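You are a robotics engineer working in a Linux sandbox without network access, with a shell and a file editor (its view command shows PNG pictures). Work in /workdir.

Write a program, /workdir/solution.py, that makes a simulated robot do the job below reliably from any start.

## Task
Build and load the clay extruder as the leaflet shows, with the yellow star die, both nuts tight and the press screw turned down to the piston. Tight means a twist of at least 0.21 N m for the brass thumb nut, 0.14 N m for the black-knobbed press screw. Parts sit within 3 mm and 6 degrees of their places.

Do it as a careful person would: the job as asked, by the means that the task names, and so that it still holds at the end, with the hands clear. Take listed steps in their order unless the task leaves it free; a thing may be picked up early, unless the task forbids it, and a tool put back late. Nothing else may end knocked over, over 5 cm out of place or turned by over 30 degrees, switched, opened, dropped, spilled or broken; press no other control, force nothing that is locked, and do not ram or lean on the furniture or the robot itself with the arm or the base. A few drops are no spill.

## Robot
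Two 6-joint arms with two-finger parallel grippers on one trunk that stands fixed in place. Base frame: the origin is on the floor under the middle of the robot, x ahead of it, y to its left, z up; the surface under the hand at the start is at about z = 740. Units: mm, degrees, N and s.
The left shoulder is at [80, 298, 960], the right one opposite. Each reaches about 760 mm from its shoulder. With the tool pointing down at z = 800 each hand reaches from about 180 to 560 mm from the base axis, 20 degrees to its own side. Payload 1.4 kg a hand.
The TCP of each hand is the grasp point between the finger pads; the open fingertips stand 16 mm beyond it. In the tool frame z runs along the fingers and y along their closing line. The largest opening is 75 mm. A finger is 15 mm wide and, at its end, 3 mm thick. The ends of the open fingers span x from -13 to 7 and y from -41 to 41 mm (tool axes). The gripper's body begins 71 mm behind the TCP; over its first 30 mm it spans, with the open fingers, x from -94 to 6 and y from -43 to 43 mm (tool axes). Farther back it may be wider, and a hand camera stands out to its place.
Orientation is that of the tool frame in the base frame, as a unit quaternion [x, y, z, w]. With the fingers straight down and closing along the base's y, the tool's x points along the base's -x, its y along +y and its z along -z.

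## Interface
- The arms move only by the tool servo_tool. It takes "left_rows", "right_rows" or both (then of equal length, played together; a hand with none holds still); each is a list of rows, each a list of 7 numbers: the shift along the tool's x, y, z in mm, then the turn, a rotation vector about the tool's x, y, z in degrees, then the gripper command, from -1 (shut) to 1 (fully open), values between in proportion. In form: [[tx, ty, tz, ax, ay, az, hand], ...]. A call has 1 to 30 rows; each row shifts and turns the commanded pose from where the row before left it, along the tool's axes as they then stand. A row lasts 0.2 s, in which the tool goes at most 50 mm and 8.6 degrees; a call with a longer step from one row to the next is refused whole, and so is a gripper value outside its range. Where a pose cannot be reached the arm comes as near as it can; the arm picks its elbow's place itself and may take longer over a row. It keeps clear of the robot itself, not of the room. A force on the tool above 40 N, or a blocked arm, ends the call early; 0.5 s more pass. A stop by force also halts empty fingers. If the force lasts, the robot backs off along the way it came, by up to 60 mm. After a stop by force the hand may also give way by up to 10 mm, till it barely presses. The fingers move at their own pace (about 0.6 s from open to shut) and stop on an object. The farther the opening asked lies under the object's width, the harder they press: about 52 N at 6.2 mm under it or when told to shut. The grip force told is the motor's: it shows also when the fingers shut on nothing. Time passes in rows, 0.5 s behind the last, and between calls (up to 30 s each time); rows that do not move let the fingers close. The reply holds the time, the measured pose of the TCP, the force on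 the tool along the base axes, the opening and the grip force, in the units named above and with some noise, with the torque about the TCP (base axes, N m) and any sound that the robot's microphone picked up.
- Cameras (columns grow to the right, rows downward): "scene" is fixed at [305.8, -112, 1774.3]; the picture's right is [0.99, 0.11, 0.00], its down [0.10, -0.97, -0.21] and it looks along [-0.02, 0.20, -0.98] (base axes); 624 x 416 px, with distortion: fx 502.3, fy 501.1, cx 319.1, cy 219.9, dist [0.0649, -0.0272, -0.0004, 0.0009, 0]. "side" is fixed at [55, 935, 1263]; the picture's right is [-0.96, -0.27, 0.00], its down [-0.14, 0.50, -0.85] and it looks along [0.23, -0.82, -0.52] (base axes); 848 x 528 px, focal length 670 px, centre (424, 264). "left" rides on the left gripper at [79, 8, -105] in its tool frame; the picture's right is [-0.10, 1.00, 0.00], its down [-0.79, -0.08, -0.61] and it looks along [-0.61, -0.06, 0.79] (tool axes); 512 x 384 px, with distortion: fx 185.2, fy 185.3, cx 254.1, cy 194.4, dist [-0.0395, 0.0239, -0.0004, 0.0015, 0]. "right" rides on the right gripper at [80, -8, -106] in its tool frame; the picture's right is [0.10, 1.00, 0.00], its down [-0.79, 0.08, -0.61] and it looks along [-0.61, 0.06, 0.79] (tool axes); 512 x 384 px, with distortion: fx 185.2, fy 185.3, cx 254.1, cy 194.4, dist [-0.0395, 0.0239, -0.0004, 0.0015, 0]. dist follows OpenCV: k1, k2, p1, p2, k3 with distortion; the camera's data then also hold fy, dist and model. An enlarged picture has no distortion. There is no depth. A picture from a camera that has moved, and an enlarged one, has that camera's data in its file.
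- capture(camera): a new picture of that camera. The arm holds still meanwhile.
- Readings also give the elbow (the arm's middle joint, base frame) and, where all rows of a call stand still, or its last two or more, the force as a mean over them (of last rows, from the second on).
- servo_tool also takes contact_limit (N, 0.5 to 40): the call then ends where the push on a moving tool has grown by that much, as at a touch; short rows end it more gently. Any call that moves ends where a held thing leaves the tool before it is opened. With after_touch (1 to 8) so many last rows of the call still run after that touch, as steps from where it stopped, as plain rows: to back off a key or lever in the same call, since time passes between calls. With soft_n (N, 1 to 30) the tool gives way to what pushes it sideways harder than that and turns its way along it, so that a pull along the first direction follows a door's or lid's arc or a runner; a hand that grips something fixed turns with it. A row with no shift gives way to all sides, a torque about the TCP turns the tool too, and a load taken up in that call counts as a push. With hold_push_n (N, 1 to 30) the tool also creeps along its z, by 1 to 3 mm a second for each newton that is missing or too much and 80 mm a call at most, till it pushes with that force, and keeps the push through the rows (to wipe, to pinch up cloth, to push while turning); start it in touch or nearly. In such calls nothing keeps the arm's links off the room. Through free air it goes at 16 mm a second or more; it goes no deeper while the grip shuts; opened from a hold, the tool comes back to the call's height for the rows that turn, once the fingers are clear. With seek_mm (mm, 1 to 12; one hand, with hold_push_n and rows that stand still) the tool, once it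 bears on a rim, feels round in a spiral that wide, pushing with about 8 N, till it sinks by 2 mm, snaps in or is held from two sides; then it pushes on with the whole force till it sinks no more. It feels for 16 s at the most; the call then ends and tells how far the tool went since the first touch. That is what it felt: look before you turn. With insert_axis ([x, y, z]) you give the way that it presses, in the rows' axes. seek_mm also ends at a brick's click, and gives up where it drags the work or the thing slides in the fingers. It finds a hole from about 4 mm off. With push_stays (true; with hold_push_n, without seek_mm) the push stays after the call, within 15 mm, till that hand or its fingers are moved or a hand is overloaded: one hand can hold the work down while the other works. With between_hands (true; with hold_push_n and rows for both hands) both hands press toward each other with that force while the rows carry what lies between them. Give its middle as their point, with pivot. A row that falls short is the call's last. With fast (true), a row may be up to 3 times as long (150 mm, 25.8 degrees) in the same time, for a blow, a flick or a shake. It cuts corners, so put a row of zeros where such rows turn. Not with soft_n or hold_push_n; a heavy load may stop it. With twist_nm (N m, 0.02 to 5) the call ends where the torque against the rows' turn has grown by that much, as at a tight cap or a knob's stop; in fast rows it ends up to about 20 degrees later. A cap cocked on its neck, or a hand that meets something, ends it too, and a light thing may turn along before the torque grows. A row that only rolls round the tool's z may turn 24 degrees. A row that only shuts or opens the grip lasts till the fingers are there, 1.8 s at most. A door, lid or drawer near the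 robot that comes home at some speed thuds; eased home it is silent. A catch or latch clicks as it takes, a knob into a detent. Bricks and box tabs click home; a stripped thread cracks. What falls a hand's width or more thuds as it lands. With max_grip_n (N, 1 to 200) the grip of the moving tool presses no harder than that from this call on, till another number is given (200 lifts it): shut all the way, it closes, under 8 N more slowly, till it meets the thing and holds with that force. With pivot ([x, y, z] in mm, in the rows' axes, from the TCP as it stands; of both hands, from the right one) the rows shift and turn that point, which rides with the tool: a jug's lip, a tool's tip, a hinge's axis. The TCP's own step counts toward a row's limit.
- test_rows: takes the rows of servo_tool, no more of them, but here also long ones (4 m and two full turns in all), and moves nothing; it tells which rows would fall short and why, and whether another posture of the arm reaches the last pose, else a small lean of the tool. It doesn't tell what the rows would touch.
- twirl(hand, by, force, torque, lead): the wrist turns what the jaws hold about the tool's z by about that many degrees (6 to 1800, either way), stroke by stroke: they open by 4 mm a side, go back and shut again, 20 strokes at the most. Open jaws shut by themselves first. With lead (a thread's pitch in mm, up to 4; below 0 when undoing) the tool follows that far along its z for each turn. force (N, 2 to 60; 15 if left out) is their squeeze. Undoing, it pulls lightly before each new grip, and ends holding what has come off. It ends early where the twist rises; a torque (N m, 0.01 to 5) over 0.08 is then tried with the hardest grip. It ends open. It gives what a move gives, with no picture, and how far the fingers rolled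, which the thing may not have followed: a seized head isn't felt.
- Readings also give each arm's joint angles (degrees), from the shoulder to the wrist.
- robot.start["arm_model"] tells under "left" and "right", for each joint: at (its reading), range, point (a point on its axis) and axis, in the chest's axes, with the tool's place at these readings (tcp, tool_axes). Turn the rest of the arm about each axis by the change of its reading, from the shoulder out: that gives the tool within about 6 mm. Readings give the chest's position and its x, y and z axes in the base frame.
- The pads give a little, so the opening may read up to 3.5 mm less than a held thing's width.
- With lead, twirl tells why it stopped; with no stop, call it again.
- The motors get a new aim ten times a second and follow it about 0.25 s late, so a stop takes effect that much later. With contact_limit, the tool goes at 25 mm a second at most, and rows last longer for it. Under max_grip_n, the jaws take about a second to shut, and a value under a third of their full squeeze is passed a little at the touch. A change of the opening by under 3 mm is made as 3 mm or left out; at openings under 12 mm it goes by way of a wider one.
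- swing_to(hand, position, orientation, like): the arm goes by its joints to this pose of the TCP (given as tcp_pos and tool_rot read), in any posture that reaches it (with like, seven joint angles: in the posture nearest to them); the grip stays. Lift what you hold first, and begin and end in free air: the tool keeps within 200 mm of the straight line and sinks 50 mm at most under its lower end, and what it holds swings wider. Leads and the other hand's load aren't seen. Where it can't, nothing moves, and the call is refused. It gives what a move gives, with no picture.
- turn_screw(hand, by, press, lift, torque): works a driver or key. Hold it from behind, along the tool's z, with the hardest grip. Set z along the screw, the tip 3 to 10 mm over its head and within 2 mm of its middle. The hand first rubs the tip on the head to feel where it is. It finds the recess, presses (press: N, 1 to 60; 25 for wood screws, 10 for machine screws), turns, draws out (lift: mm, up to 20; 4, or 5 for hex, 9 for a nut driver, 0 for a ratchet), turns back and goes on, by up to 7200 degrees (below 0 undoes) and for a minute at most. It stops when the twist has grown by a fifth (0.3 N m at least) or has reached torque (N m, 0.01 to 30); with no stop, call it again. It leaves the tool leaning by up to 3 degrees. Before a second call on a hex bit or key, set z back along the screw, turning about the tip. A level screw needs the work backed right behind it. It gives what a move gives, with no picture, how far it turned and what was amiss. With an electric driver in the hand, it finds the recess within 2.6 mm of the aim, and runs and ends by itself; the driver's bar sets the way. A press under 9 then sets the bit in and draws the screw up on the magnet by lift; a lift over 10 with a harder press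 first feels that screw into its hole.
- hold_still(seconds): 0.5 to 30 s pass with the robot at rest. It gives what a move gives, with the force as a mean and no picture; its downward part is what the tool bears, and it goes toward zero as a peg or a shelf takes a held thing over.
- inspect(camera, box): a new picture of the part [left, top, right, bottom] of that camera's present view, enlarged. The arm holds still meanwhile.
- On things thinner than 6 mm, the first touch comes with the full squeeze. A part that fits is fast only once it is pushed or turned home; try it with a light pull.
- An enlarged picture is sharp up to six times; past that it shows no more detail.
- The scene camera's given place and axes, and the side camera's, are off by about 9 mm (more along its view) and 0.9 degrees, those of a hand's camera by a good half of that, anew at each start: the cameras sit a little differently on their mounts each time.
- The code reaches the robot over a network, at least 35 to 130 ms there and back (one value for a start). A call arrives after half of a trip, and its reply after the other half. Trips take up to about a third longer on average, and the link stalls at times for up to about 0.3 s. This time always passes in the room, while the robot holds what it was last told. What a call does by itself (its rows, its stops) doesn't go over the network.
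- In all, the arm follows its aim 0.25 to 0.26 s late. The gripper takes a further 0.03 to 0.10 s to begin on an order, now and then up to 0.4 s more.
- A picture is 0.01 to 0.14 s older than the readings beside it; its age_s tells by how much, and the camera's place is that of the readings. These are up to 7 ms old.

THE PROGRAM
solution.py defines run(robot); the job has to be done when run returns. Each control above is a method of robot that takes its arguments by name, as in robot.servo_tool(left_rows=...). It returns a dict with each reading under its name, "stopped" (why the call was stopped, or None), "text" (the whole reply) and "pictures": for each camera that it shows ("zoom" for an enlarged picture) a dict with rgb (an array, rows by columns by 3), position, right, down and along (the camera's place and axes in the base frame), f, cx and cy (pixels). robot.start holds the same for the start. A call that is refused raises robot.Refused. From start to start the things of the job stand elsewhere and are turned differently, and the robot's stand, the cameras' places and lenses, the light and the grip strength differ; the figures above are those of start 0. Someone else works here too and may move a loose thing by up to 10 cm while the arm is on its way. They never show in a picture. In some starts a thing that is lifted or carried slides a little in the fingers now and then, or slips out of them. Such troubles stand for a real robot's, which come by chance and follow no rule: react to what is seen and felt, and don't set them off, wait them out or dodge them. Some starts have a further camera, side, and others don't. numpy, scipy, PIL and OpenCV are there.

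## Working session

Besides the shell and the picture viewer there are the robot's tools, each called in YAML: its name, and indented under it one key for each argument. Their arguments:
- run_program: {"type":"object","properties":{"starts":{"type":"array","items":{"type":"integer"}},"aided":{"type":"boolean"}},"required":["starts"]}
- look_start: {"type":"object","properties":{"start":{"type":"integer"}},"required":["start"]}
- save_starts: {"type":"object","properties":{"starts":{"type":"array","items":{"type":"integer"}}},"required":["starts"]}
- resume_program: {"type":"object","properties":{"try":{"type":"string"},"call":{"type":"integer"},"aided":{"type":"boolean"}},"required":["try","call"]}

Start 0 reads:
time_s: 0.0
left_tcp_pos: [284.0, 278.1, 1019.1]
left_tool_rot: [0.001, 1.0, 0.004, 0.006]
left_ft_force: [0.0, -0.2, 0.2]
left_ft_torque: [0.02, 0.02, -0.02]
left_grip_width: 75.0
left_grasp_force: 0.1
left_joint angles: [5.1, -0.8, 0.0, 96.4, 83.7, 90.6, 5.0]
left_elbow: [76.0, 299.1, 1224.0]
right_tcp_pos: [266.8, -26.8, 975.6]
right_tool_rot: [-0.004, 1.0, -0.006, -0.01]
right_ft_force: [-0.6, 0.0, 0.1]
right_ft_torque: [0.01, -0.03, 0.01]
right_grip_width: 75.0
right_grasp_force: 0.0
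right_joint angles: [47.3, 23.3, 0.0, 77.6, 80.4, 89.6, 46.9]
right_elbow: [145.0, -208.0, 1201.7]
chest position: [-0.0, 0.0, 960.1]
chest axes: [[1.0, 0.0004, 0.0], [-0.0004, 1.0, 0.0], [0.0, 0.0, 1.0]]
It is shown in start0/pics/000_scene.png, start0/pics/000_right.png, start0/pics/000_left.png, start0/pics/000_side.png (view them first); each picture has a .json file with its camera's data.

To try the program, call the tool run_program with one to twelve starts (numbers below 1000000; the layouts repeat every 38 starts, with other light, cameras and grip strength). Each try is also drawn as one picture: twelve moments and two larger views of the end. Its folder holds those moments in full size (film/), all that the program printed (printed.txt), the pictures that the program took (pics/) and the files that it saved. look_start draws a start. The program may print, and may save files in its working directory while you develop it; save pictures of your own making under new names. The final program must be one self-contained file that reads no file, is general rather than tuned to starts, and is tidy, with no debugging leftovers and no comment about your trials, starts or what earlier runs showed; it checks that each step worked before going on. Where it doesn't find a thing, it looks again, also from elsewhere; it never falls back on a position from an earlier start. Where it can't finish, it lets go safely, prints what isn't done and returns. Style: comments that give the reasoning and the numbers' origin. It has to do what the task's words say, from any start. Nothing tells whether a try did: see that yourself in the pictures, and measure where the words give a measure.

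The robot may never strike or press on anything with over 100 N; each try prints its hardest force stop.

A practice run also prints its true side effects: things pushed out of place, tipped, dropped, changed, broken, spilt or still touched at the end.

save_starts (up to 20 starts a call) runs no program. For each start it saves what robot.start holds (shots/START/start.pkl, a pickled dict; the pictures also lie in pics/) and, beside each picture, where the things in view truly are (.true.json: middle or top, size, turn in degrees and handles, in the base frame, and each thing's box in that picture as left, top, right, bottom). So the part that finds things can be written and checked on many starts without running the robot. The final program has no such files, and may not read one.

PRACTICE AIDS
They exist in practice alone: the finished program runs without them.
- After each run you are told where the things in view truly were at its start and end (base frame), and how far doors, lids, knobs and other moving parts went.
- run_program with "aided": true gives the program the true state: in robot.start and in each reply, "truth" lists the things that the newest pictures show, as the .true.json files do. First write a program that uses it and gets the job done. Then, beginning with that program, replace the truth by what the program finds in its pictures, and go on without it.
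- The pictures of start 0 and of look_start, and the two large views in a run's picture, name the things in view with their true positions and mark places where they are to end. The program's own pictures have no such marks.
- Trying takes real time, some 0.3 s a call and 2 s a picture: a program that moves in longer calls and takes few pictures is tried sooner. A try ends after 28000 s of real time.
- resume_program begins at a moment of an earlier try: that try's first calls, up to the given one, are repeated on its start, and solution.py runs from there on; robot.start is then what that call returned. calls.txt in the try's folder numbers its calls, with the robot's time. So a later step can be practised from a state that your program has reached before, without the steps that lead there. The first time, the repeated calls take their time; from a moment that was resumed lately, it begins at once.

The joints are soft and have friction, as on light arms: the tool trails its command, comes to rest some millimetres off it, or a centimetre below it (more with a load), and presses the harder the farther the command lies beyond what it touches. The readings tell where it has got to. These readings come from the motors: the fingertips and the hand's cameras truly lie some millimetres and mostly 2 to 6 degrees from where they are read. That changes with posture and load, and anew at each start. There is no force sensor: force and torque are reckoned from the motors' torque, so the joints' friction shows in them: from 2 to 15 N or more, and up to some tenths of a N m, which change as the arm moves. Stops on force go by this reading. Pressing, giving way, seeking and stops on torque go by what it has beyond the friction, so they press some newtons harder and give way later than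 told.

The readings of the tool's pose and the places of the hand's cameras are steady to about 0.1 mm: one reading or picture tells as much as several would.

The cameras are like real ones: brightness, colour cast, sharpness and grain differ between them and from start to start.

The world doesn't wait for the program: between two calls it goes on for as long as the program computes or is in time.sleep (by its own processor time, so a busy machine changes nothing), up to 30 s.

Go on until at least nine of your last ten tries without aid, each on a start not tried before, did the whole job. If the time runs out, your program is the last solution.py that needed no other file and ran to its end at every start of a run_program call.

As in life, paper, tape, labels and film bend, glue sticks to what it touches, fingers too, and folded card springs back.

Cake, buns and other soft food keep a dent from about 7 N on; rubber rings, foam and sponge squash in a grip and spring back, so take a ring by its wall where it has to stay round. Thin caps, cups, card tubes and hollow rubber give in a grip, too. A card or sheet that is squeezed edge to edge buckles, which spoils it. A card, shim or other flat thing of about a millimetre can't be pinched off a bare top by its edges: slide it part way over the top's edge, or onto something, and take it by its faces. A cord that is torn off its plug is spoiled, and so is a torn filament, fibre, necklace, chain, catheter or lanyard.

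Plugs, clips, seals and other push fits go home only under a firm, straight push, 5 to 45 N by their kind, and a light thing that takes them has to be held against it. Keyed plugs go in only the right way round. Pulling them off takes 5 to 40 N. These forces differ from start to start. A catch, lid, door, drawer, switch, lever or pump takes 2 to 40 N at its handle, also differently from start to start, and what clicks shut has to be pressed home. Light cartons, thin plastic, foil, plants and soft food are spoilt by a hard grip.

```bash
cd /workdir; ls -laR . | head -50; cat start0/pics/*.json; nproc; free -g; python3 -c "import cv2, scipy, numpy; print(cv2.__version__, scipy.__version__, numpy.__version__)"; pip list 2>/dev/null
```

```text
.:
total 16
drwxr-xr-x  4 agent agent 4096 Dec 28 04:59 .
drwxr-xr-x 22 root  root  4096 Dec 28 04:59 ..
drwxr-xr-x  2 agent agent 4096 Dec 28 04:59 pics
drwxr-xr-x  3 agent agent 4096 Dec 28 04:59 start0

./pics:
total 8
drwxr-xr-x 2 agent agent 4096 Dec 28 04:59 .
drwxr-xr-x 4 agent agent 4096 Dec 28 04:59 ..

./start0:
total 12
drwxr-xr-x 3 agent agent 4096 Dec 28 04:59 .
drwxr-xr-x 4 agent agent 4096 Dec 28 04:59 ..
drwxr-xr-x 2 agent agent 4096 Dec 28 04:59 pics

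./start0/pics:
total 1640
drwxr-xr-x 2 agent agent   4096 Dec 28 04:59 .
drwxr-xr-x 3 agent agent   4096 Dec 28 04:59 ..
-rw-r--r-- 1 agent agent    276 Jan  1  1970 000_left.json
-rw-r--r-- 1 agent agent 272264 Jan  1  1970 000_left.png
-rw-r--r-- 1 agent agent    275 Jan  1  1970 000_right.json
-rw-r--r-- 1 agent agent 290830 Jan  1  1970 000_right.png
-rw-r--r-- 1 agent agent    275 Jan  1  1970 000_scene.json
-rw-r--r-- 1 agent agent 365561 Jan  1  1970 000_scene.png
-rw-r--r-- 1 agent agent    194 Jan  1  1970 000_side.json
-rw-r--r-- 1 agent agent 713118 Jan  1  1970 000_side.png
{"position": [203.3, 285.0, 1123.3], "right": [0.0982, 0.9951, 0.0119], "down": [0.7791, -0.0843, 0.6212], "along": [0.6192, -0.0517, -0.7835], "f": 185.2, "cx": 254.1, "cy": 194.4, "fy": 185.3, "dist": [-0.0395, 0.0239, -0.0004, 0.0015, 0], "model": "radial", "age_s": 0.026}{"position": [189.8, -34.5, 1084.0], "right": [-0.1058, 0.9944, -0.008], "down": [0.7991, 0.0899, 0.5945], "along": [0.5918, 0.0565, -0.8041], "f": 185.2, "cx": 254.1, "cy": 194.4, "fy": 185.3, "dist": [-0.0395, 0.0239, -0.0004, 0.0015, 0], "model": "radial", "age_s": 0.028}{"position": [305.8, -112.0, 1774.3], "right": [0.9944, 0.1059, 0.0], "down": [0.1037, -0.9732, -0.2051], "along": [-0.0217, 0.2039, -0.9787], "f": 502.3, "cx": 319.1, "cy": 219.9, "fy": 501.1, "dist": [0.0649, -0.0272, -0.0004, 0.0009, 0], "model": "radial", "age_s": 0.082}{"position": [55.0, 935.0, 1263.0], "right": [-0.9636, -0.2674, 0.0], "down": [-0.1393, 0.502, -0.8536], "along": [0.2282, -0.8225, -0.521], "f": 669.9, "cx": 424.0, "cy": 264.0, "age_s": 0.099}2
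               total        used        free      shared  buff/cache   available
Mem:               3           0           3           0           0           3
Swap:              0           0           0
4.12.0 1.16.1 2.3.5
```

View /workdir/start0/pics/000_scene.png

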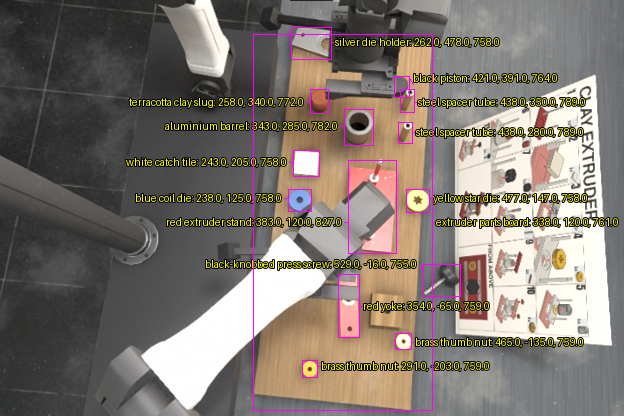

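View /workdir/start0/pics/000_right.png

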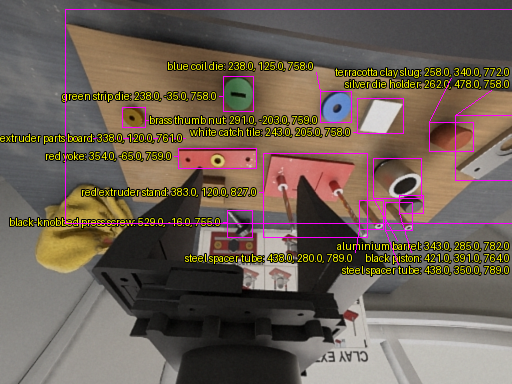

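View /workdir/start0/pics/000_left.png

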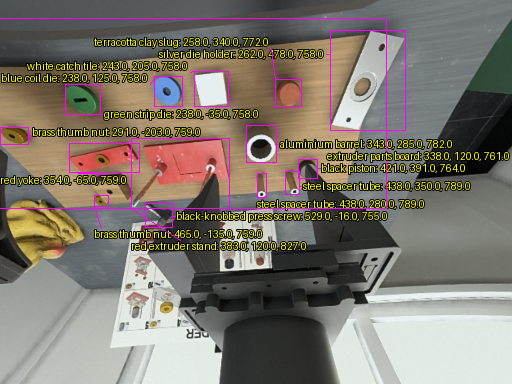

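View /workdir/start0/pics/000_side.png

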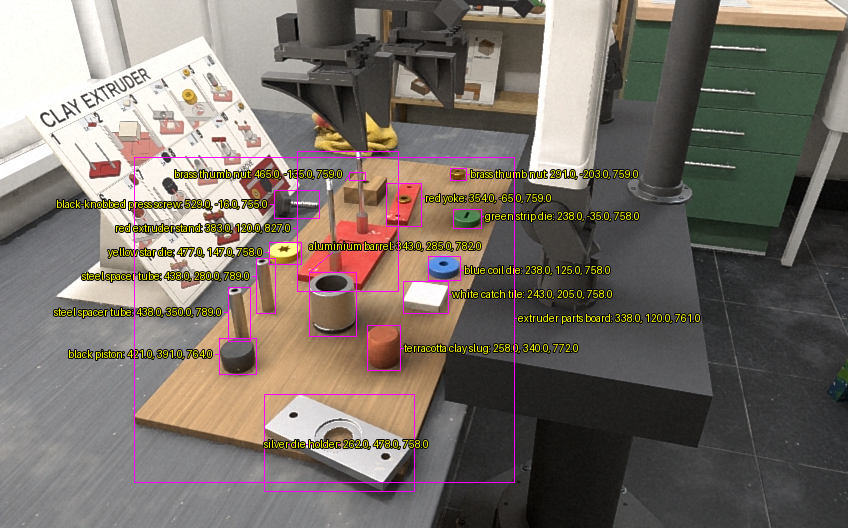

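save_starts:
  starts: [0,1,2,3,4,5,6,7,8,9,10,11,12,13,14,15,16,17,18,19]

```text
shots/0: start.pkl, pics/000_scene.true.json, pics/000_right.true.json, pics/000_left.true.json, pics/000_side.true.json
shots/1: start.pkl, pics/000_scene.true.json, pics/000_right.true.json, pics/000_left.true.json, pics/000_side.true.json
shots/2: start.pkl, pics/000_scene.true.json, pics/000_right.true.json, pics/000_left.true.json, pics/000_side.true.json
shots/3: start.pkl, pics/000_scene.true.json, pics/000_right.true.json, pics/000_left.true.json, pics/000_side.true.json
shots/4: start.pkl, pics/000_scene.true.json, pics/000_right.true.json, pics/000_left.true.json, pics/000_side.true.json
shots/5: start.pkl, pics/000_scene.true.json, pics/000_right.true.json, pics/000_left.true.json, pics/000_side.true.json
shots/6: start.pkl, pics/000_scene.true.json, pics/000_right.true.json, pics/000_left.true.json, pics/000_side.true.json
shots/7: start.pkl, pics/000_scene.true.json, pics/000_right.true.json, pics/000_left.true.json, pics/000_side.true.json
shots/8: start.pkl, pics/000_scene.true.json, pics/000_right.true.json, pics/000_left.true.json, pics/000_side.true.json
shots/9: start.pkl, pics/000_scene.true.json, pics/000_right.true.json, pics/000_left.true.json, pics/000_side.true.json
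shots/10: start.pkl, pics/000_scene.true.json, pics/000_right.true.json, pics/000_left.true.json, pics/000_side.true.json
shots/11: start.pkl, pics/000_scene.true.json, pics/000_right.true.json, pics/000_left.true.json, pics/000_side.true.json
shots/12: start.pkl, pics/000_scene.true.json, pics/000_right.true.json, pics/000_left.true.json, pics/000_side.true.json
shots/13: start.pkl, pics/000_scene.true.json, pics/000_right.true.json, pics/000_left.true.json, pics/000_side.true.json
shots/14: start.pkl, pics/000_scene.true.json, pics/000_right.true.json, pics/000_left.true.json, pics/000_side.true.json
shots/15: start.pkl, pics/000_scene.true.json, pics/000_right.true.json, pics/000_left.true.json, pics/000_side.true.json
shots/16: start.pkl, pics/000_scene.true.json, pics/000_right.true.json, pics/000_left.true.json, pics/000_side.true.json
shots/17: start.pkl, pics/000_scene.true.json, pics/000_right.true.json, pics/000_left.true.json, pics/000_side.true.json
shots/18: start.pkl, pics/000_scene.true.json, pics/000_right.true.json, pics/000_left.true.json, pics/000_side.true.json
shots/19: start.pkl, pics/000_scene.true.json, pics/000_right.true.json, pics/000_left.true.json, pics/000_side.true.json
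```

```bash
cd /workdir; cat > solution.py <<'E'
import cv2, numpy as np
def run(robot):
    print(robot.start.keys())
    print(robot.start['text'])
    print(robot.start['arm_model'])
    print([m for m in dir(robot)])
    for i,b in enumerate([[445,70,624,350],[450,70,615,180],[450,160,615,270],[450,240,615,350],[450,230,530,330]]):
        r=robot.inspect(camera='scene',box=b)
        print(r['text'], r['pictures']['zoom']['rgb'].shape)
    for b in [[20,30,300,310],[30,80,170,200],[100,60,240,180],[80,160,220,300],[160,120,300,250]]:
        r=robot.inspect(camera='side',box=b)
        print(r['text'], r['pictures']['zoom']['rgb'].shape)
E
```

```text
(no output)
```

run_program:
  starts: [0]
  aided: true

```text
start 0: the program ran to its end; ended at 1 s after 10 calls; force stops 0; side effects: none; picture: runs/002_start0/film.png
truly, at the start (base frame, mm): white catch tile middle [243.0, 205.0, 758.0], turned -90.0 degrees; silver die holder middle [262.0, 478.0, 758.0], turned 166.0 degrees; yellow star die middle [477.0, 147.0, 758.0], turned -162.0 degrees; aluminium barrel middle [343.0, 285.0, 782.0], turned -90.0 degrees; terracotta clay slug middle [258.0, 340.0, 772.0], turned -169.0 degrees; black piston middle [421.0, 391.0, 764.0], turned -174.0 degrees; steel spacer tube middle [438.0, 280.0, 789.0], turned -90.0 degrees; steel spacer tube middle [438.0, 350.0, 789.0], turned -90.0 degrees; red yoke middle [354.0, -65.0, 759.0], turned 97.0 degrees; brass thumb nut middle [291.0, -203.0, 759.0], turned 71.0 degrees; brass thumb nut middle [465.0, -135.0, 759.0], turned -75.0 degrees; black-knobbed press screw middle [529.0, -16.0, 755.0], turned -2.0 degrees; green strip die middle [238.0, -35.0, 758.0], turned -90.0 degrees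; blue coil die middle [238.0, 125.0, 758.0], turned -90.0 degrees; extruder parts board middle [338.0, 120.0, 761.0], turned -90.0 degrees; red extruder stand middle [383.0, 120.0, 827.0], turned -90.0 degrees
truly, at the end (base frame, mm): white catch tile middle [243.0, 205.0, 758.0], turned -90.0 degrees; silver die holder middle [262.0, 478.0, 758.0], turned 166.0 degrees; yellow star die middle [477.0, 147.0, 758.0], turned -162.0 degrees; aluminium barrel middle [343.0, 285.0, 782.0], turned -90.0 degrees; terracotta clay slug middle [258.0, 340.0, 772.0], turned -169.0 degrees; black piston middle [421.0, 391.0, 764.0], turned -174.0 degrees; steel spacer tube middle [438.0, 280.0, 789.0], turned -90.0 degrees; steel spacer tube middle [438.0, 350.0, 789.0], turned -90.0 degrees; red yoke middle [354.0, -65.0, 759.0], turned 97.0 degrees; brass thumb nut middle [291.0, -203.0, 759.0], turned 71.0 degrees; brass thumb nut middle [465.0, -135.0, 759.0], turned -75.0 degrees; black-knobbed press screw middle [529.0, -16.0, 755.0], turned -2.0 degrees; green strip die middle [238.0, -35.0, 758.0], turned -90.0 degrees; blue coil die middle [238.0, 125.0, 758.0], turned -90.0 degrees; extruder parts board middle [338.0, 120.0, 761.0], turned -90.0 degrees; red extruder stand middle [383.0, 120.0, 827.0], turned -90.0 degrees
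0], [-0.0004, 1.0, 0.0], [0.0, 0.0, 1.0]]
{'left': {'at': [5.1, -0.78, 0.0, 96.38, 83.73, 90.59, 5.02], 'range': [[-148.0, 173.0], [-88.0, 118.0], [0.0, 0.0], [2.0, 175.0], [-88.0, 88.0], [2.0, 178.0], [-118.0, 118.0]], 'point': [[60.0, 300.0, -40.9], [79.9, 298.2, 0.0], [79.9, 298.2, 0.0], [76.3, 298.5, 264.0], [325.0, 276.3, 299.8], [365.2, 272.7, 226.3], [326.3, 276.6, 190.5]], 'axis': [[0.0, 0.0, -1.0], [0.0889, 0.996, 0.0], [0.0, 0.0, 0.0], [0.0889, 0.996, 0.0], [0.0889, 0.996, 0.0], [0.996, -0.0889, 0.0118], [-0.0127, -0.0092, 0.9999]], 'slides': [False, False, False, False, False, False, False], 'tcp': [284.0, 277.8, 59.0], 'tool_axes': [[-0.9999, 0.0014, -0.0127], [0.0013, 1.0, 0.0092], [0.0127, 0.0092, -0.9999]]}, 'right': {'at': [47.3, 23.34, 0.0, 77.57, 80.41, 89.57, 46.86], 'range': [[-148.0, 173.0], [-88.0, 118.0], [0.0, 0.0], [2.0, 175.0], [-88.0, 88.0], [2.0, 178.0], [-118.0, 118.0]], 'point': [[60.0, -300.0, -40.9], [73.5, -285.3, 0.0], [73.5, -285.3, 0.0], [144.5, -208.4, 242.4], [315.3, -23.3, 255.0], [341.0, 4.5, 180.1], [313.5, -25.0, 145.7]], 'axis': [[0.0, 0.0, 1.0], [-0.7349, 0.6782, 0.0], [0.0, 0.0, 0.0], [-0.7349, 0.6782, 0.0], [-0.7349, 0.6782, 0.0], [-0.678, -0.7347, 0.0229], [-0.0211, -0.0117, -0.9997]], 'slides': [False, False, False, False, False, False, False], 'tcp': [266.7, -26.8, 15.7], 'tool_axes': [[-0.9997, -0.0075, 0.0212], [-0.0077, 0.9999, -0.0116], [-0.0211, -0.0117, -0.9997]]}}
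['Refused', '__class__', '__delattr__', '__dict__', '__dir__', '__doc__', '__eq__', '__firstlineno__', '__format__', '__ge__', '__getattr__', '__getattribute__', '__getstate__', '__gt__', '__hash__', '__init__', '__init_subclass__', '__le__', '__lt__', '__module__', '__ne__', '__new__', '__reduce__', '__reduce_ex__', '__repr__', '__setattr__', '__sizeof__', '__static_attributes__', '__str__', '__subclasshook__', '__weakref__', '_answer', '_n', 'start']
1.49 times; it has an f, cx and cy of its own (414, 624, 3)
3.78 times; it has an f, cx and cy of its own (414, 624, 3)
3.78 times; it has an f, cx and cy of its own (414, 624, 3)
3.78 times; it has an f, cx and cy of its own (414, 624, 3)
4.16 times; it has an f, cx and cy of its own (414, 624, 3)
1.89 times; it has an f, cx and cy of its own (528, 848, 3)
4.40 times; it has an f, cx and cy of its own (528, 848, 3)
4.40 times; it has an f, cx and cy of its own (528, 848, 3)
3.77 times; it has an f, cx and cy of its own (528, 848, 3)
4.06 times; it has an f, cx and cy of its own (528, 848, 3)
```

```bash
cd /workdir; ls -R runs | head -60; cat runs/002_start0/printed.txt | head -30; cat shots/0/pics/000_scene.true.json; echo; cat shots/0/pics/000_left.true.json | head -c 1500
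```

```text
runs:
002_start0

runs/002_start0:
calls.txt
film
film.png
pics
printed.txt
solution.py

runs/002_start0/film:
00_0s.png
01_0s.png
02_0s.png
03_0s.png
04_0s.png
05_0s.png
06_1s.png
07_1s.png
08_1s.png
09_1s.png
10_1s.png
11_1s.png

runs/002_start0/pics:
000_left.json
000_left.png
000_right.json
000_right.png
000_scene.json
000_scene.png
000_side.json
000_side.png
001_zoom.json
001_zoom.png
002_zoom.json
002_zoom.png
003_zoom.json
003_zoom.png
004_zoom.json
004_zoom.png
005_zoom.json
005_zoom.png
006_zoom.json
006_zoom.png
007_zoom.json
007_zoom.png
008_zoom.json
008_zoom.png
009_zoom.json
009_zoom.png
010_zoom.json
010_zoom.png
dict_keys(['stopped', 'text', 'time_s', 'left_tcp_pos', 'left_tool_rot', 'left_ft_force', 'left_ft_torque', 'left_grip_width', 'left_grasp_force', 'left_joint angles', 'left_elbow', 'right_tcp_pos', 'right_tool_rot', 'right_ft_force', 'right_ft_torque', 'right_grip_width', 'right_grasp_force', 'right_joint angles', 'right_elbow', 'chest position', 'chest axes', 'truth', 'pictures', 'arm_model'])
time_s: 0.0
left_tcp_pos: [284.0, 278.1, 1019.1]
left_tool_rot: [0.001, 1.0, 0.004, 0.006]
left_ft_force: [0.0, -0.2, 0.2]
left_ft_torque: [0.02, 0.02, -0.02]
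left_grip_width: 75.0
left_grasp_force: 0.1
left_joint angles: [5.1, -0.8, 0.0, 96.4, 83.7, 90.6, 5.0]
left_elbow: [76.0, 299.1, 1224.0]
right_tcp_pos: [266.8, -26.8, 975.6]
right_tool_rot: [-0.004, 1.0, -0.006, -0.01]
right_ft_force: [-0.6, 0.0, 0.1]
right_ft_torque: [0.01, -0.03, 0.01]
right_grip_width: 75.0
right_grasp_force: 0.0
right_joint angles: [47.3, 23.3, 0.0, 77.6, 80.4, 89.6, 46.9]
right_elbow: [145.0, -208.0, 1201.7]
chest position: [-0.0, 0.0, 960.1]
chest axes: [[1.0, 0.0004, 0.0], [-0.0004, 1.0, 0.0], [0.0, 0.0, 1.0]]
{'left': {'at': [5.1, -0.78, 0.0, 96.38, 83.73, 90.59, 5.02], 'range': [[-148.0, 173.0], [-88.0, 118.0], [0.0, 0.0], [2.0, 175.0], [-88.0, 88.0], [2.0, 178.0], [-118.0, 118.0]], 'point': [[60.0, 300.0, -40.9], [79.9, 298.2, 0.0], [79.9, 298.2, 0.0], [76.3, 298.5, 264.0], [325.0, 276.3, 299.8], [365.2, 272.7, 226.3], [326.3, 276.6, 190.5]], 'axis': [[0.0, 0.0, -1.0], [0.0889, 0.996, 0.0], [0.0, 0.0, 0.0], [0.0889, 0.996, 0.0], [0.0889, 0.996, 0.0], [0.996, -0.0889, 0.0118], [-0.0127, -0.0092, 0.9999]], 'slides': [False, False, False, False, False, False, False], 'tcp': [284.0, 277.8, 59.0], 'tool_axes': [[-0.9999, 0.0014, -0.0127], [0.0013, 1.0, 0.0092], [0.0127, 0.0092, -0.9999]]}, 'right': {'at': [47.3, 23.34, 0.0, 77.57, 80.41, 89.57, 46.86], 'range': [[-148.0, 173.0], [-88.0, 118.0], [0.0, 0.0], [2.0, 175.0], [-88.0, 88.0], [2.0, 178.0], [-118.0, 118.0]], 'point': [[60.0, -300.0, -40.9], [73.5, -285.3, 0.0], [73.5, -285.3, 0.0], [144.5, -208.4, 242.4], [315.3, -23.3, 255.0], [341.0, 4.5, 180.1], [313.5, -25.0, 145.7]], 'axis': [[0.0, 0.0, 1.0], [-0.7349, 0.6782, 0.0], [0.0, 0.0, 0.0], [-0.7349, 0.6782, 0.0], [-0.7349, 0.6782, 0.0], [-0.678, -0.7347, 0.0229], [-0.0211, -0.0117, -0.9997]], 'slides': [False, False, False, False, False, False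, False], 'tcp': [266.7, -26.8, 15.7], 'tool_axes': [[-0.9997, -0.0075, 0.0212], [-0.0077, 0.9999, -0.0116], [-0.0211, -0.0117, -0.9997]]}}
['Refused', '__class__', '__delattr__', '__dict__', '__dir__', '__doc__', '__eq__', '__firstlineno__', '__format__', '__ge__', '__getattr__', '__getattribute__', '__getstate__', '__gt__', '__hash__', '__init__', '__init_subclass__', '__le__', '__lt__', '__module__', '__ne__', '__new__', '__reduce__', '__reduce_ex__', '__repr__', '__setattr__', '__sizeof__', '__static_attributes__', '__str__', '__subclasshook__', '__weakref__', '_answer', '_n', 'start']
1.49 times; it has an f, cx and cy of its own (414, 624, 3)
3.78 times; it has an f, cx and cy of its own (414, 624, 3)
3.78 times; it has an f, cx and cy of its own (414, 624, 3)
3.78 times; it has an f, cx and cy of its own (414, 624, 3)
4.16 times; it has an f, cx and cy of its own (414, 624, 3)
1.89 times; it has an f, cx and cy of its own (528, 848, 3)
4.40 times; it has an f, cx and cy of its own (528, 848, 3)
4.40 times; it has an f, cx and cy of its own (528, 848, 3)
{"time_s": 0.0, "things": [{"name": "white catch tile", "centre": [243.0, 205.0, 758.0], "size": [50.0, 50.0, 13.0], "yaw": -90.0, "tilt": 0, "foot_top_z": [752.0, 765.0], "box": [293, 150, 319, 176]}, {"name": "silver die holder", "centre": [262.0, 478.0, 758.0], "size": [144.0, 58.0, 12.0], "yaw": 166.0, "tilt": 0, "foot_top_z": [752.0, 764.0], "box": [291, 27, 331, 59]}, {"name": "yellow star die", "centre": [477.0, 147.0, 758.0], "size": [46.0, 46.0, 13.0], "yaw": -162.0, "tilt": 0, "foot_top_z": [752.0, 765.0], "box": [406, 189, 429, 212]}, {"name": "aluminium barrel", "centre": [343.0, 285.0, 782.0], "size": [55.0, 55.0, 60.0], "yaw": -90.0, "tilt": 0, "foot_top_z": [752.0, 812.0], "box": [344, 109, 373, 145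]}, {"name": "terracotta clay slug", "centre": [258.0, 340.0, 772.0], "size": [38.0, 38.0, 40.0], "yaw": -169.0, "tilt": 0, "foot_top_z": [752.0, 792.0], "box": [310, 89, 328, 113]}, {"name": "black piston", "centre": [421.0, 391.0, 764.0], "size": [39.0, 39.0, 24.0], "yaw": -174.0, "tilt": 0, "foot_top_z": [752.0, 776.0], "box": [394, 76, 409, 97]}, {"name": "steel spacer tube", "centre": [438.0, 280.0, 789.0], "size": [16.0, 16.0, 74.0], "yaw": -90.0, "tilt": 0, "foot_top_z": [752.0, 826.0], "box": [398, 122, 412, 143]}, {"name": "steel spacer tube", "centre": [438.0, 350.0, 789.0], "size": [16.0, 16.0, 74.0], "yaw": -90.0, "tilt": 0, "foot_top_z": [752.0, 826.0], "box": [400, 89, 414, 112]}, {"name": "red yoke", "centre": [354.0, -65.0, 759.0], "size": [144.0, 36.0, 15.0], "yaw": 97.0, "tilt": 0, "foot_top_z": [752.0, 767.0], "box": [338, 274, 359, 337]}, {"name": "brass thumb nut", "centre": [291.0, -203.0, 759.0], "size": [30.0, 30.0, 15.0], "yaw": 71.0, "tilt": 0, "foot_top_z": [752.0, 767.0], "box": [302, 360, 317, 377]}, {"name": "brass thumb nut", "centre": [465.0, -135.0, 759.0], "size": [30.0, 30.0, 15.0], "yaw": -75.0, "tilt": 0, "foot_top_z": [752.0, 767.0], "box": [395, 333, 411, 349]}, {"name": "black-knobbed press screw", "centre": [529.0, -16.0, 755.0], "size": [44.0, 44.0, 72.0], "yaw": -2.0, "tilt": 74, "foot_top_z": [719.0, 791.0], "box": [423, 264, 460, 296]}, {"name": "green strip die", "centre": [238.0, -35.0, 758.0], "size": [46.0, 46.0, 13.0], "yaw": -90.0, "tilt": 0, "foot_top_z": [752.0, 765.0]}, {"name": "blue coil die", "centre": [238.0, 125.0, 758.0], "size": [46.0, 46.0, 13.0], "yaw": -90.0, "tilt": 0, "foot_top_z": [752.0, 765.0], "box": [288, 189, 311, 211]}, {"name": "extruder parts board", "centre": [338.0, 120.0, 761.0], "size": [760.0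, 300.0, 42.0], "yaw": -90.0, "tilt": 0, "foot_top_z": [740.0, 782.0], "box": [253, 34, 432, 410]}, {"name": "red extruder stand", "centre": [383.0, 120.0, 827.0], "size": [170.0, 96.0, 151.0], "yaw": -90.0, "tilt": 0, "foot_top_z": [752.0, 903.0], "box": [348, 160, 396, 253]}]}
{"time_s": 0.0, "things": [{"name": "white catch tile", "centre": [243.0, 205.0, 758.0], "size": [50.0, 50.0, 13.0], "yaw": -90.0, "tilt": 0, "foot_top_z": [752.0, 765.0], "box": [194, 71, 228, 106]}, {"name": "silver die holder", "centre": [262.0, 478.0, 758.0], "size": [144.0, 58.0, 12.0], "yaw": 166.0, "tilt": 0, "foot_top_z": [752.0, 764.0], "box": [330, 30, 405, 130]}, {"name": "yellow star die", "centre": [477.0, 147.0, 758.0], "size": [46.0, 46.0, 13.0], "yaw": -162.0, "tilt": 0, "foot_top_z": [752.0, 765.0]}, {"name": "aluminium barrel", "centre": [343.0, 285.0, 782.0], "size": [55.0, 55.0, 60.0], "yaw": -90.0, "tilt": 0, "foot_top_z": [752.0, 812.0], "box": [246, 125, 276, 162]}, {"name": "terracotta clay slug", "centre": [258.0, 340.0, 772.0], "size": [38.0, 38.0, 40.0], "yaw": -169.0, "tilt": 0, "foot_top_z": [752.0, 792.0], "box": [275, 79, 301, 106]}, {"name": "black piston", "centre": [421.0, 391.0, 764.0], "size": [39.0, 39.0, 24.0], "yaw": -174.0, "tilt": 0, "foot_top_z": [752.0, 776.0], "box": [298, 159, 317, 178]}, {"name": "steel spacer tube", "centre": [438.0, 280.0, 789.0], "size": [16.0, 16.0, 74.0], "yaw": -90.0, "tilt": 0, "foot_top_z": [752.0, 826.0], "box": [257, 173, 266, 197]}, {"name": "steel spacer tube", "centre": [438.0, 350.0, 789.0], "size": [16.0, 16.0, 74.0], "yaw": -90.0, "tilt": 0, "foot_top_z": [752.0, 826.0], "box": [285, 171, 299, 194]}, {"name": "red yoke", "centre": [354.0, -65.0, 759.0], "size": [144.0, 36.0, 15.0], "yaw": 97.0, "ti
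```

View /workdir/runs/002_start0/pics/002_zoom.png

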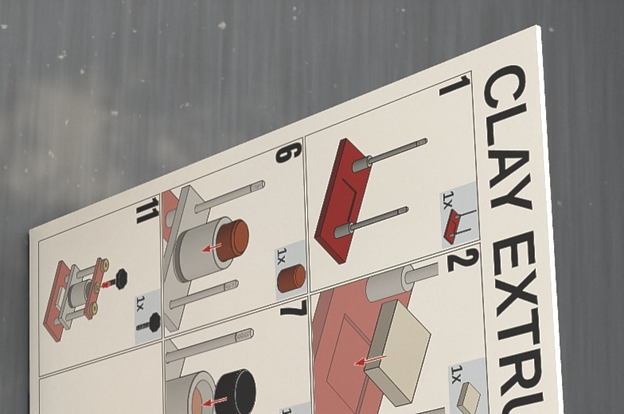

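View /workdir/runs/002_start0/pics/003_zoom.png

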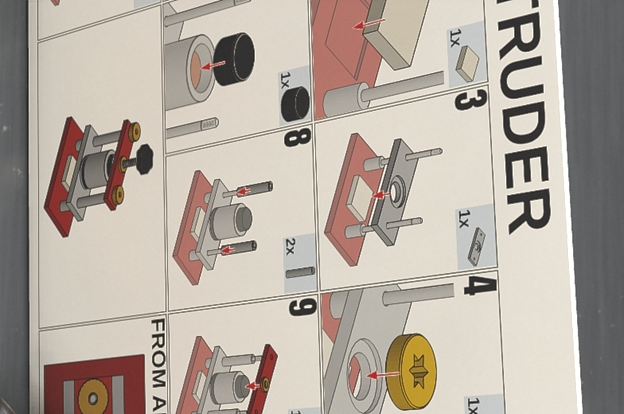

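View /workdir/runs/002_start0/pics/004_zoom.png

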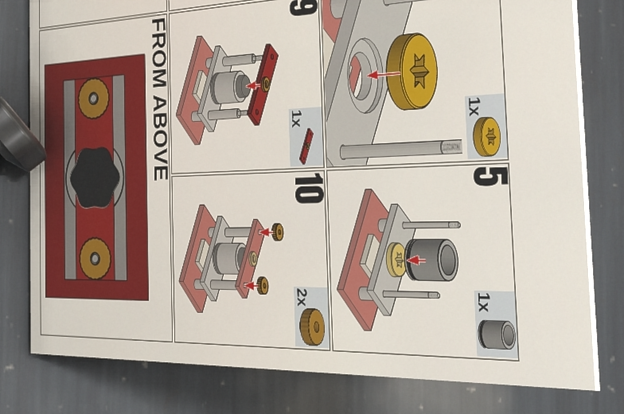

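View /workdir/runs/002_start0/pics/006_zoom.png

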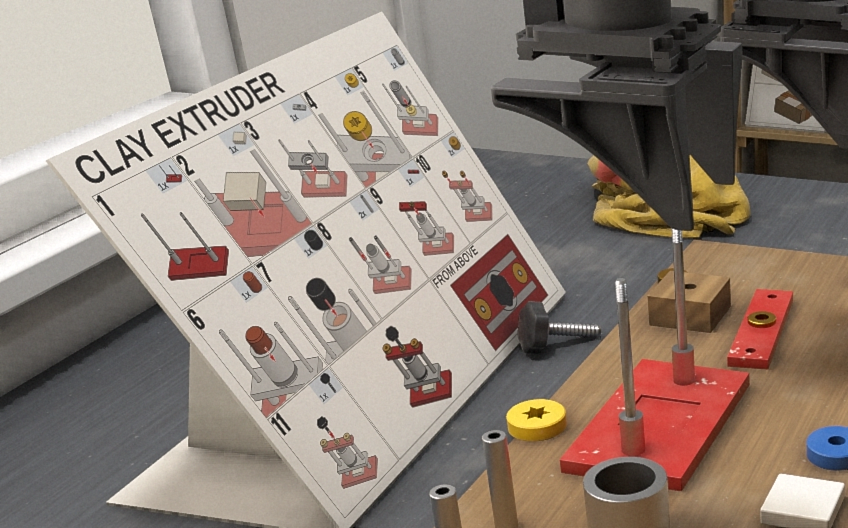

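View /workdir/runs/002_start0/film.png

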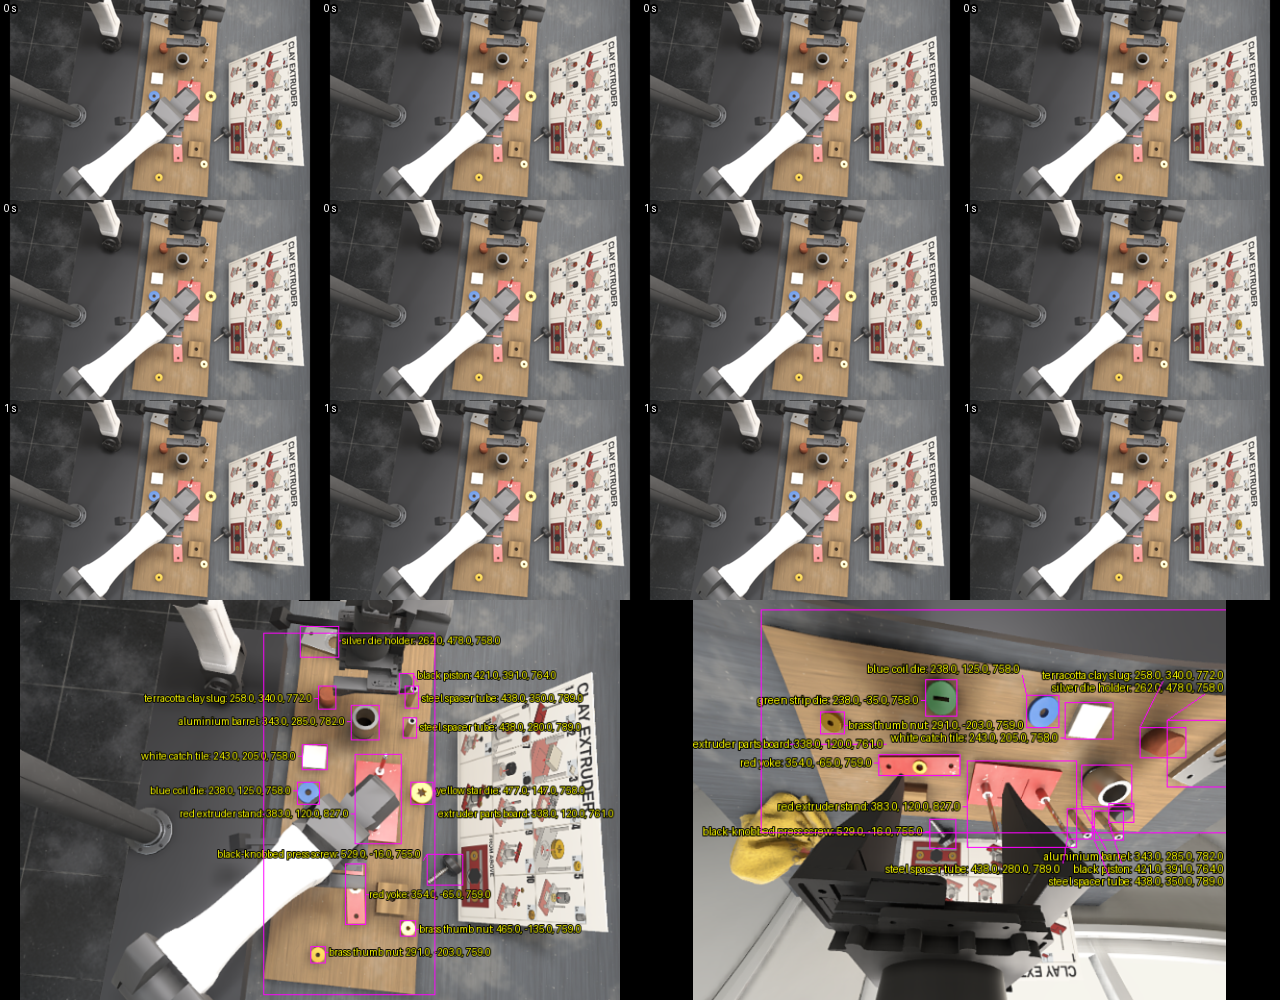

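```bash
cd /workdir; cat > tl.py <<'E'
import json,glob,pickle,sys
import numpy as np
def truth(s):
    d={}
    for f in glob.glob(f'shots/{s}/pics/*.true.json'):
        for t in json.load(open(f))['things']:
            d[(t['name'],tuple(t['centre']))]=t
    return list(d.values())
if __name__=='__main__':
  names={}
  for s in range(20):
    for t in truth(s):
        names.setdefault(t['name'],[]).append((s,t))
  for n,l in names.items():
    print(n, l[0][1]['size'])
    print('  '+'; '.join(f"{s}:{[int(v) for v in t['centre']]} y{int(t['yaw'])}"+(f" T{t['tilt']}" if t.get('tilt') else '') for s,t in l))
E
python3 tl.py
python3 - <<'E'
import cv2,numpy as np
for k in range(2):
    ims=[cv2.imread(f'/workdir/shots/{s}/pics/000_scene.png') for s in range(k*9+1,k*9+10)]
    print([i.shape for i in ims])
    ims=[cv2.resize(i,(624,416)) for i in ims]
    cv2.imwrite(f'/tmp/m{k}.png',np.vstack([np.hstack(ims[i*3:i*3+3]) for i in range(3)]))
E
```

```text
white catch tile [50.0, 50.0, 13.0]
  0:[243, 205, 758] y-90; 1:[320, 128, 758] y-124; 2:[326, 220, 758] y-178; 3:[299, -2, 758] y-83; 4:[293, 155, 758] y-90; 5:[378, 155, 758] y1; 6:[393, 155, 758] y-90; 7:[393, 155, 758] y-90; 8:[293, 155, 758] y-90; 9:[324, 198, 758] y37; 10:[321, 55, 758] y150; 11:[376, 158, 758] y167; 12:[270, 164, 758] y-81; 13:[293, 105, 758] y-90; 14:[407, 223, 758] y-37; 15:[260, 88, 758] y-89; 16:[393, 255, 758] y-90; 17:[296, 87, 758] y-40; 18:[293, 255, 758] y-90; 19:[312, 213, 758] y-157
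silver die holder [144.0, 58.0, 12.0]
  0:[262, 478, 758] y166; 1:[379, 319, 758] y34; 2:[318, 410, 758] y109; 3:[315, 461, 757] y-107 T8; 4:[288, 316, 758] y83; 5:[377, 359, 758] y140; 6:[398, 290, 758] y-90; 7:[398, 327, 758] y-111; 8:[506, 417, 758] y90; 9:[278, 321, 758] y-126; 10:[291, 224, 758] y-113; 11:[417, 456, 757] y9 T16; 12:[272, 284, 758] y123; 13:[486, 350, 758] y-64; 14:[396, 386, 758] y105; 15:[275, 349, 758] y-76; 16:[367, 379, 758] y64; 17:[270, 303, 758] y80; 18:[287, 422, 758] y-171; 19:[279, 340, 758] y-3
yellow star die [46.0, 46.0, 13.0]
  0:[477, 147, 758] y-162; 1:[351, -54, 758] y-113; 2:[338, 45, 758] y-90; 3:[536, 51, 758] y-40; 4:[530, 160, 758] y162; 5:[411, -5, 758] y28; 6:[364, -161, 758] y172; 7:[388, -5, 758] y-90; 8:[288, -5, 758] y-90; 9:[537, 15, 758] y105; 10:[524, -164, 758] y-58; 11:[531, -73, 758] y25; 12:[288, -5, 758] y-90; 13:[288, -55, 758] y-90; 14:[424, 34, 758] y-144; 15:[337, -61, 758] y-62; 16:[359, 90, 758] y10; 17:[333, -106, 758] y58; 18:[319, 86, 758] y139; 19:[339, 34, 758] y-61
aluminium barrel [55.0, 55.0, 60.0]
  0:[343, 285, 782] y-90; 1:[479, 199, 782] y176; 2:[443, 285, 782] y-90; 3:[291, 218, 782] y130; 4:[393, 235, 782] y-90; 5:[449, 237, 782] y89; 6:[509, 237, 782] y134; 7:[520, 246, 782] y107; 8:[393, 235, 782] y-90; 9:[393, 285, 782] y-90; 10:[393, 135, 782] y-90; 11:[443, 235, 782] y-90; 12:[393, 235, 782] y-90; 13:[420, 188, 782] y-62; 14:[493, 285, 782] y-90; 15:[355, 194, 782] y-157; 16:[493, 335, 782] y-90; 17:[393, 135, 782] y-90; 18:[393, 335, 782] y-90; 19:[393, 285, 782] y-90
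terracotta clay slug [38.0, 38.0, 40.0]
  0:[258, 340, 772] y-169; 1:[430, 431, 760] y108; 2:[572, 452, 772] y71; 3:[441, 339, 772] y-52; 4:[560, 361, 760] y-7; 5:[495, 389, 772] y52; 6:[470, 486, 760] y-173; 7:[387, 492, 759] y4 T90; 8:[316, 283, 772] y-40; 9:[456, 441, 772] y-165; 10:[456, 307, 772] y106; 11:[400, 323, 772] y-169; 12:[429, 493, 760] y160; 13:[360, 264, 772] y-15; 14:[486, 546, 759] y-175 T90; 15:[377, 446, 760] y-79; 16:[515, 480, 772] y-160; 17:[520, 274, 772] y6; 18:[372, 591, 759] y2 T90; 19:[447, 548, 759] y3 T90
black piston [39.0, 39.0, 24.0]
  0:[421, 391, 764] y-174; 1:[520, 329, 764] y-56; 2:[418, 406, 764] y-176; 3:[564, 324, 752] y10; 4:[367, 417, 764] y-70; 5:[490, 489, 752] y-173; 6:[418, 407, 764] y-117; 7:[615, 406, 764] y-115; 8:[422, 390, 764] y-45; 9:[381, 488, 764] y83; 10:[550, 257, 759] y21 T28; 11:[555, 373, 764] y84; 12:[375, 377, 764] y-163; 13:[225, 221, 759] y-133 T27; 14:[664, 388, 752] y-65; 15:[395, 377, 764] y-130; 16:[459, 561, 759] y30 T31; 17:[447, 275, 764] y19; 18:[557, 459, 752] y165; 19:[281, 452, 764] y-125
steel spacer tube [16.0, 16.0, 74.0]
  0:[438, 280, 789] y-90; 0:[438, 350, 789] y-90; 1:[538, 180, 789] y-90; 1:[538, 250, 789] y-90; 2:[538, 280, 789] y-90; 2:[538, 350, 789] y-90; 3:[488, 230, 789] y-90; 3:[488, 300, 789] y-90; 4:[488, 230, 789] y-90; 4:[488, 300, 789] y-90; 5:[588, 230, 789] y-90; 5:[588, 300, 789] y-90; 6:[588, 230, 789] y-90; 6:[588, 300, 789] y-90; 7:[588, 230, 789] y-90; 7:[588, 300, 789] y-90; 8:[488, 230, 789] y-90; 8:[488, 300, 789] y-90; 9:[488, 280, 789] y-90; 9:[488, 350, 789] y-90; 10:[488, 130, 789] y-90; 10:[488, 200, 789] y-90; 11:[538, 230, 789] y-90; 11:[538, 300, 789] y-90; 12:[488, 230, 789] y-90; 12:[488, 300, 789] y-90; 13:[488, 180, 789] y-90; 13:[488, 250, 789] y-90; 14:[588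, 280, 789] y-90; 14:[588, 350, 789] y-90; 15:[488, 180, 789] y-90; 15:[488, 250, 789] y-90; 16:[588, 330, 789] y-90; 16:[588, 400, 789] y-90; 17:[488, 130, 789] y-90; 17:[488, 200, 789] y-90; 18:[488, 330, 789] y-90; 18:[488, 400, 789] y-90; 19:[488, 280, 789] y-90; 19:[488, 350, 789] y-90
red yoke [144.0, 36.0, 15.0]
  0:[354, -65, 759] y97; 1:[423, -195, 759] y-90; 2:[409, -56, 759] y-77; 3:[348, -128, 759] y-89; 4:[422, -90, 759] y-158; 5:[505, -114, 759] y93; 6:[493, -121, 759] y-89; 7:[453, -150, 759] y87; 8:[373, -145, 759] y-90; 9:[363, -108, 759] y87; 10:[373, -245, 759] y-90; 11:[423, -145, 759] y-90; 12:[373, -145, 759] y-90; 13:[373, -195, 759] y-90; 14:[473, -95, 759] y-90; 15:[373, -195, 759] y-90; 16:[454, -46, 759] y-180; 17:[406, -245, 759] y-94; 18:[413, -15, 759] y94; 19:[399, -103, 759] y86
brass thumb nut [30.0, 30.0, 15.0]
  0:[291, -203, 759] y71; 0:[465, -135, 759] y-75; 1:[364, -371, 750] y150 T24; 1:[321, -306, 759] y-148; 2:[309, -259, 759] y-141; 2:[303, -125, 759] y165; 3:[473, -239, 759] y45; 3:[319, -295, 759] y-9; 4:[436, -200, 759] y79; 4:[273, -224, 759] y31; 5:[566, -242, 759] y137; 5:[621, -193, 759] y-83; 6:[397, -255, 759] y-17; 6:[551, -189, 759] y10; 7:[388, -170, 759] y-90; 7:[545, -250, 759] y-36; 8:[535, -200, 759] y-71; 8:[470, -227, 759] y-116; 9:[461, -185, 759] y4; 9:[260, -168, 759] y-172; 10:[301, -281, 759] y86; 10:[320, -346, 759] y-126; 11:[345, -289, 759] y-121; 11:[516, -207, 759] y144; 12:[458, -206, 759] y-162; 12:[257, -301, 759] y69; 13:[267, -337, 759] y126; 13:[335, -301, 759] y4; 14:[556, -156, 759] y55; 14:[421, -175, 759] y5; 15:[312, -295, 759] y157; 15:[553, -234, 754] y96 T90; 16:[384, -224, 754] y3 T90; 16:[491, -144, 759] y-81; 17:[258, -270, 759] y-120; 17:[515, -293, 759] y-176; 18:[294, -200, 759] y-24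; 18:[328, -108, 759] y-53; 19:[273, -174, 759] y85; 19:[267, -253, 759] y-85
black-knobbed press screw [44.0, 44.0, 72.0]
  0:[529, -16, 755] y-2 T74; 1:[612, -67, 755] y13 T74; 2:[493, -118, 767] y98 T74; 3:[471, -68, 767] y165 T74; 4:[537, -5, 761] y-16 T62; 5:[607, -64, 767] y-85 T74; 6:[570, -80, 767] y-25 T74; 7:[631, -141, 767] y92 T74; 8:[471, -67, 767] y170 T74; 9:[529, -80, 767] y106 T74; 10:[429, -159, 767] y146 T74; 11:[572, 129, 767] y-122 T74; 12:[513, 161, 767] y114 T74; 13:[444, -123, 767] y1 T74; 14:[689, -94, 755] y-100 T74; 15:[472, -106, 767] y138 T74; 16:[458, 37, 767] y-107 T74; 17:[579, -285, 755] y91 T74; 18:[534, 44, 760] y70 T86; 19:[521, -26, 767] y70 T74
green strip die [46.0, 46.0, 13.0]
  0:[238, -35, 758] y-90; 1:[338, -135, 758] y-90; 2:[338, -35, 758] y-90; 3:[288, -85, 758] y-90; 4:[288, -85, 758] y-90; 5:[388, -85, 758] y-90; 6:[388, -85, 758] y-90; 7:[388, -85, 758] y-90; 8:[288, -85, 758] y-90; 9:[288, -35, 758] y-90; 10:[288, -185, 758] y-90; 11:[338, -85, 758] y-90; 12:[288, -85, 758] y-90; 13:[288, -135, 758] y-90; 14:[388, -35, 758] y-90; 15:[288, -135, 758] y-90; 16:[388, 15, 758] y-90; 17:[288, -185, 758] y-90; 18:[288, 15, 758] y-90; 19:[288, -35, 758] y-90
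blue coil die [46.0, 46.0, 13.0]
  0:[238, 125, 758] y-90; 1:[338, 25, 758] y-90; 2:[338, 125, 758] y-90; 3:[288, 75, 758] y-90; 4:[288, 75, 758] y-90; 5:[388, 75, 758] y-90; 8:[288, 75, 758] y-90; 9:[288, 125, 758] y-90; 10:[288, -25, 758] y-90; 11:[338, 75, 758] y-90; 12:[288, 75, 758] y-90; 13:[288, 25, 758] y-90; 14:[388, 125, 758] y-90; 15:[288, 25, 758] y-90; 16:[388, 175, 758] y-90; 17:[288, -25, 758] y-90; 18:[288, 175, 758] y-90; 19:[288, 125, 758] y-90
extruder parts board [760.0, 300.0, 42.0]
  0:[338, 120, 761] y-90; 1:[438, 20, 761] y-90; 2:[438, 120, 761] y-90; 3:[388, 70, 761] y-90; 4:[388, 70, 761] y-90; 5:[488, 70, 761] y-90; 8:[388, 70, 761] y-90; 9:[388, 120, 761] y-90; 10:[388, -30, 761] y-90; 11:[438, 70, 761] y-90; 12:[388, 70, 761] y-90; 13:[388, 20, 761] y-90; 14:[488, 120, 761] y-90; 15:[388, 20, 761] y-90; 16:[488, 170, 761] y-90; 17:[388, -30, 761] y-90; 18:[388, 170, 761] y-90; 19:[388, 120, 761] y-90
red extruder stand [170.0, 96.0, 151.0]
  0:[383, 120, 827] y-90; 1:[483, 20, 827] y-90; 2:[483, 120, 827] y-90; 3:[433, 70, 827] y-90; 4:[433, 70, 827] y-90; 5:[533, 70, 827] y-90; 8:[433, 70, 827] y-90; 9:[433, 120, 827] y-90; 10:[433, -30, 827] y-90; 11:[483, 70, 827] y-90; 12:[433, 70, 827] y-90; 13:[433, 20, 827] y-90; 14:[533, 120, 827] y-90; 15:[433, 20, 827] y-90; 16:[533, 170, 827] y-90; 17:[433, -30, 827] y-90; 18:[433, 170, 827] y-90; 19:[433, 120, 827] y-90
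[(416, 624, 3), (416, 624, 3), (416, 624, 3), (416, 624, 3), (416, 624, 3), (416, 624, 3), (416, 624, 3), (416, 624, 3), (416, 624, 3)]
[(416, 624, 3), (416, 624, 3), (416, 624, 3), (416, 624, 3), (416, 624, 3), (416, 624, 3), (416, 624, 3), (416, 624, 3), (416, 624, 3)]
```

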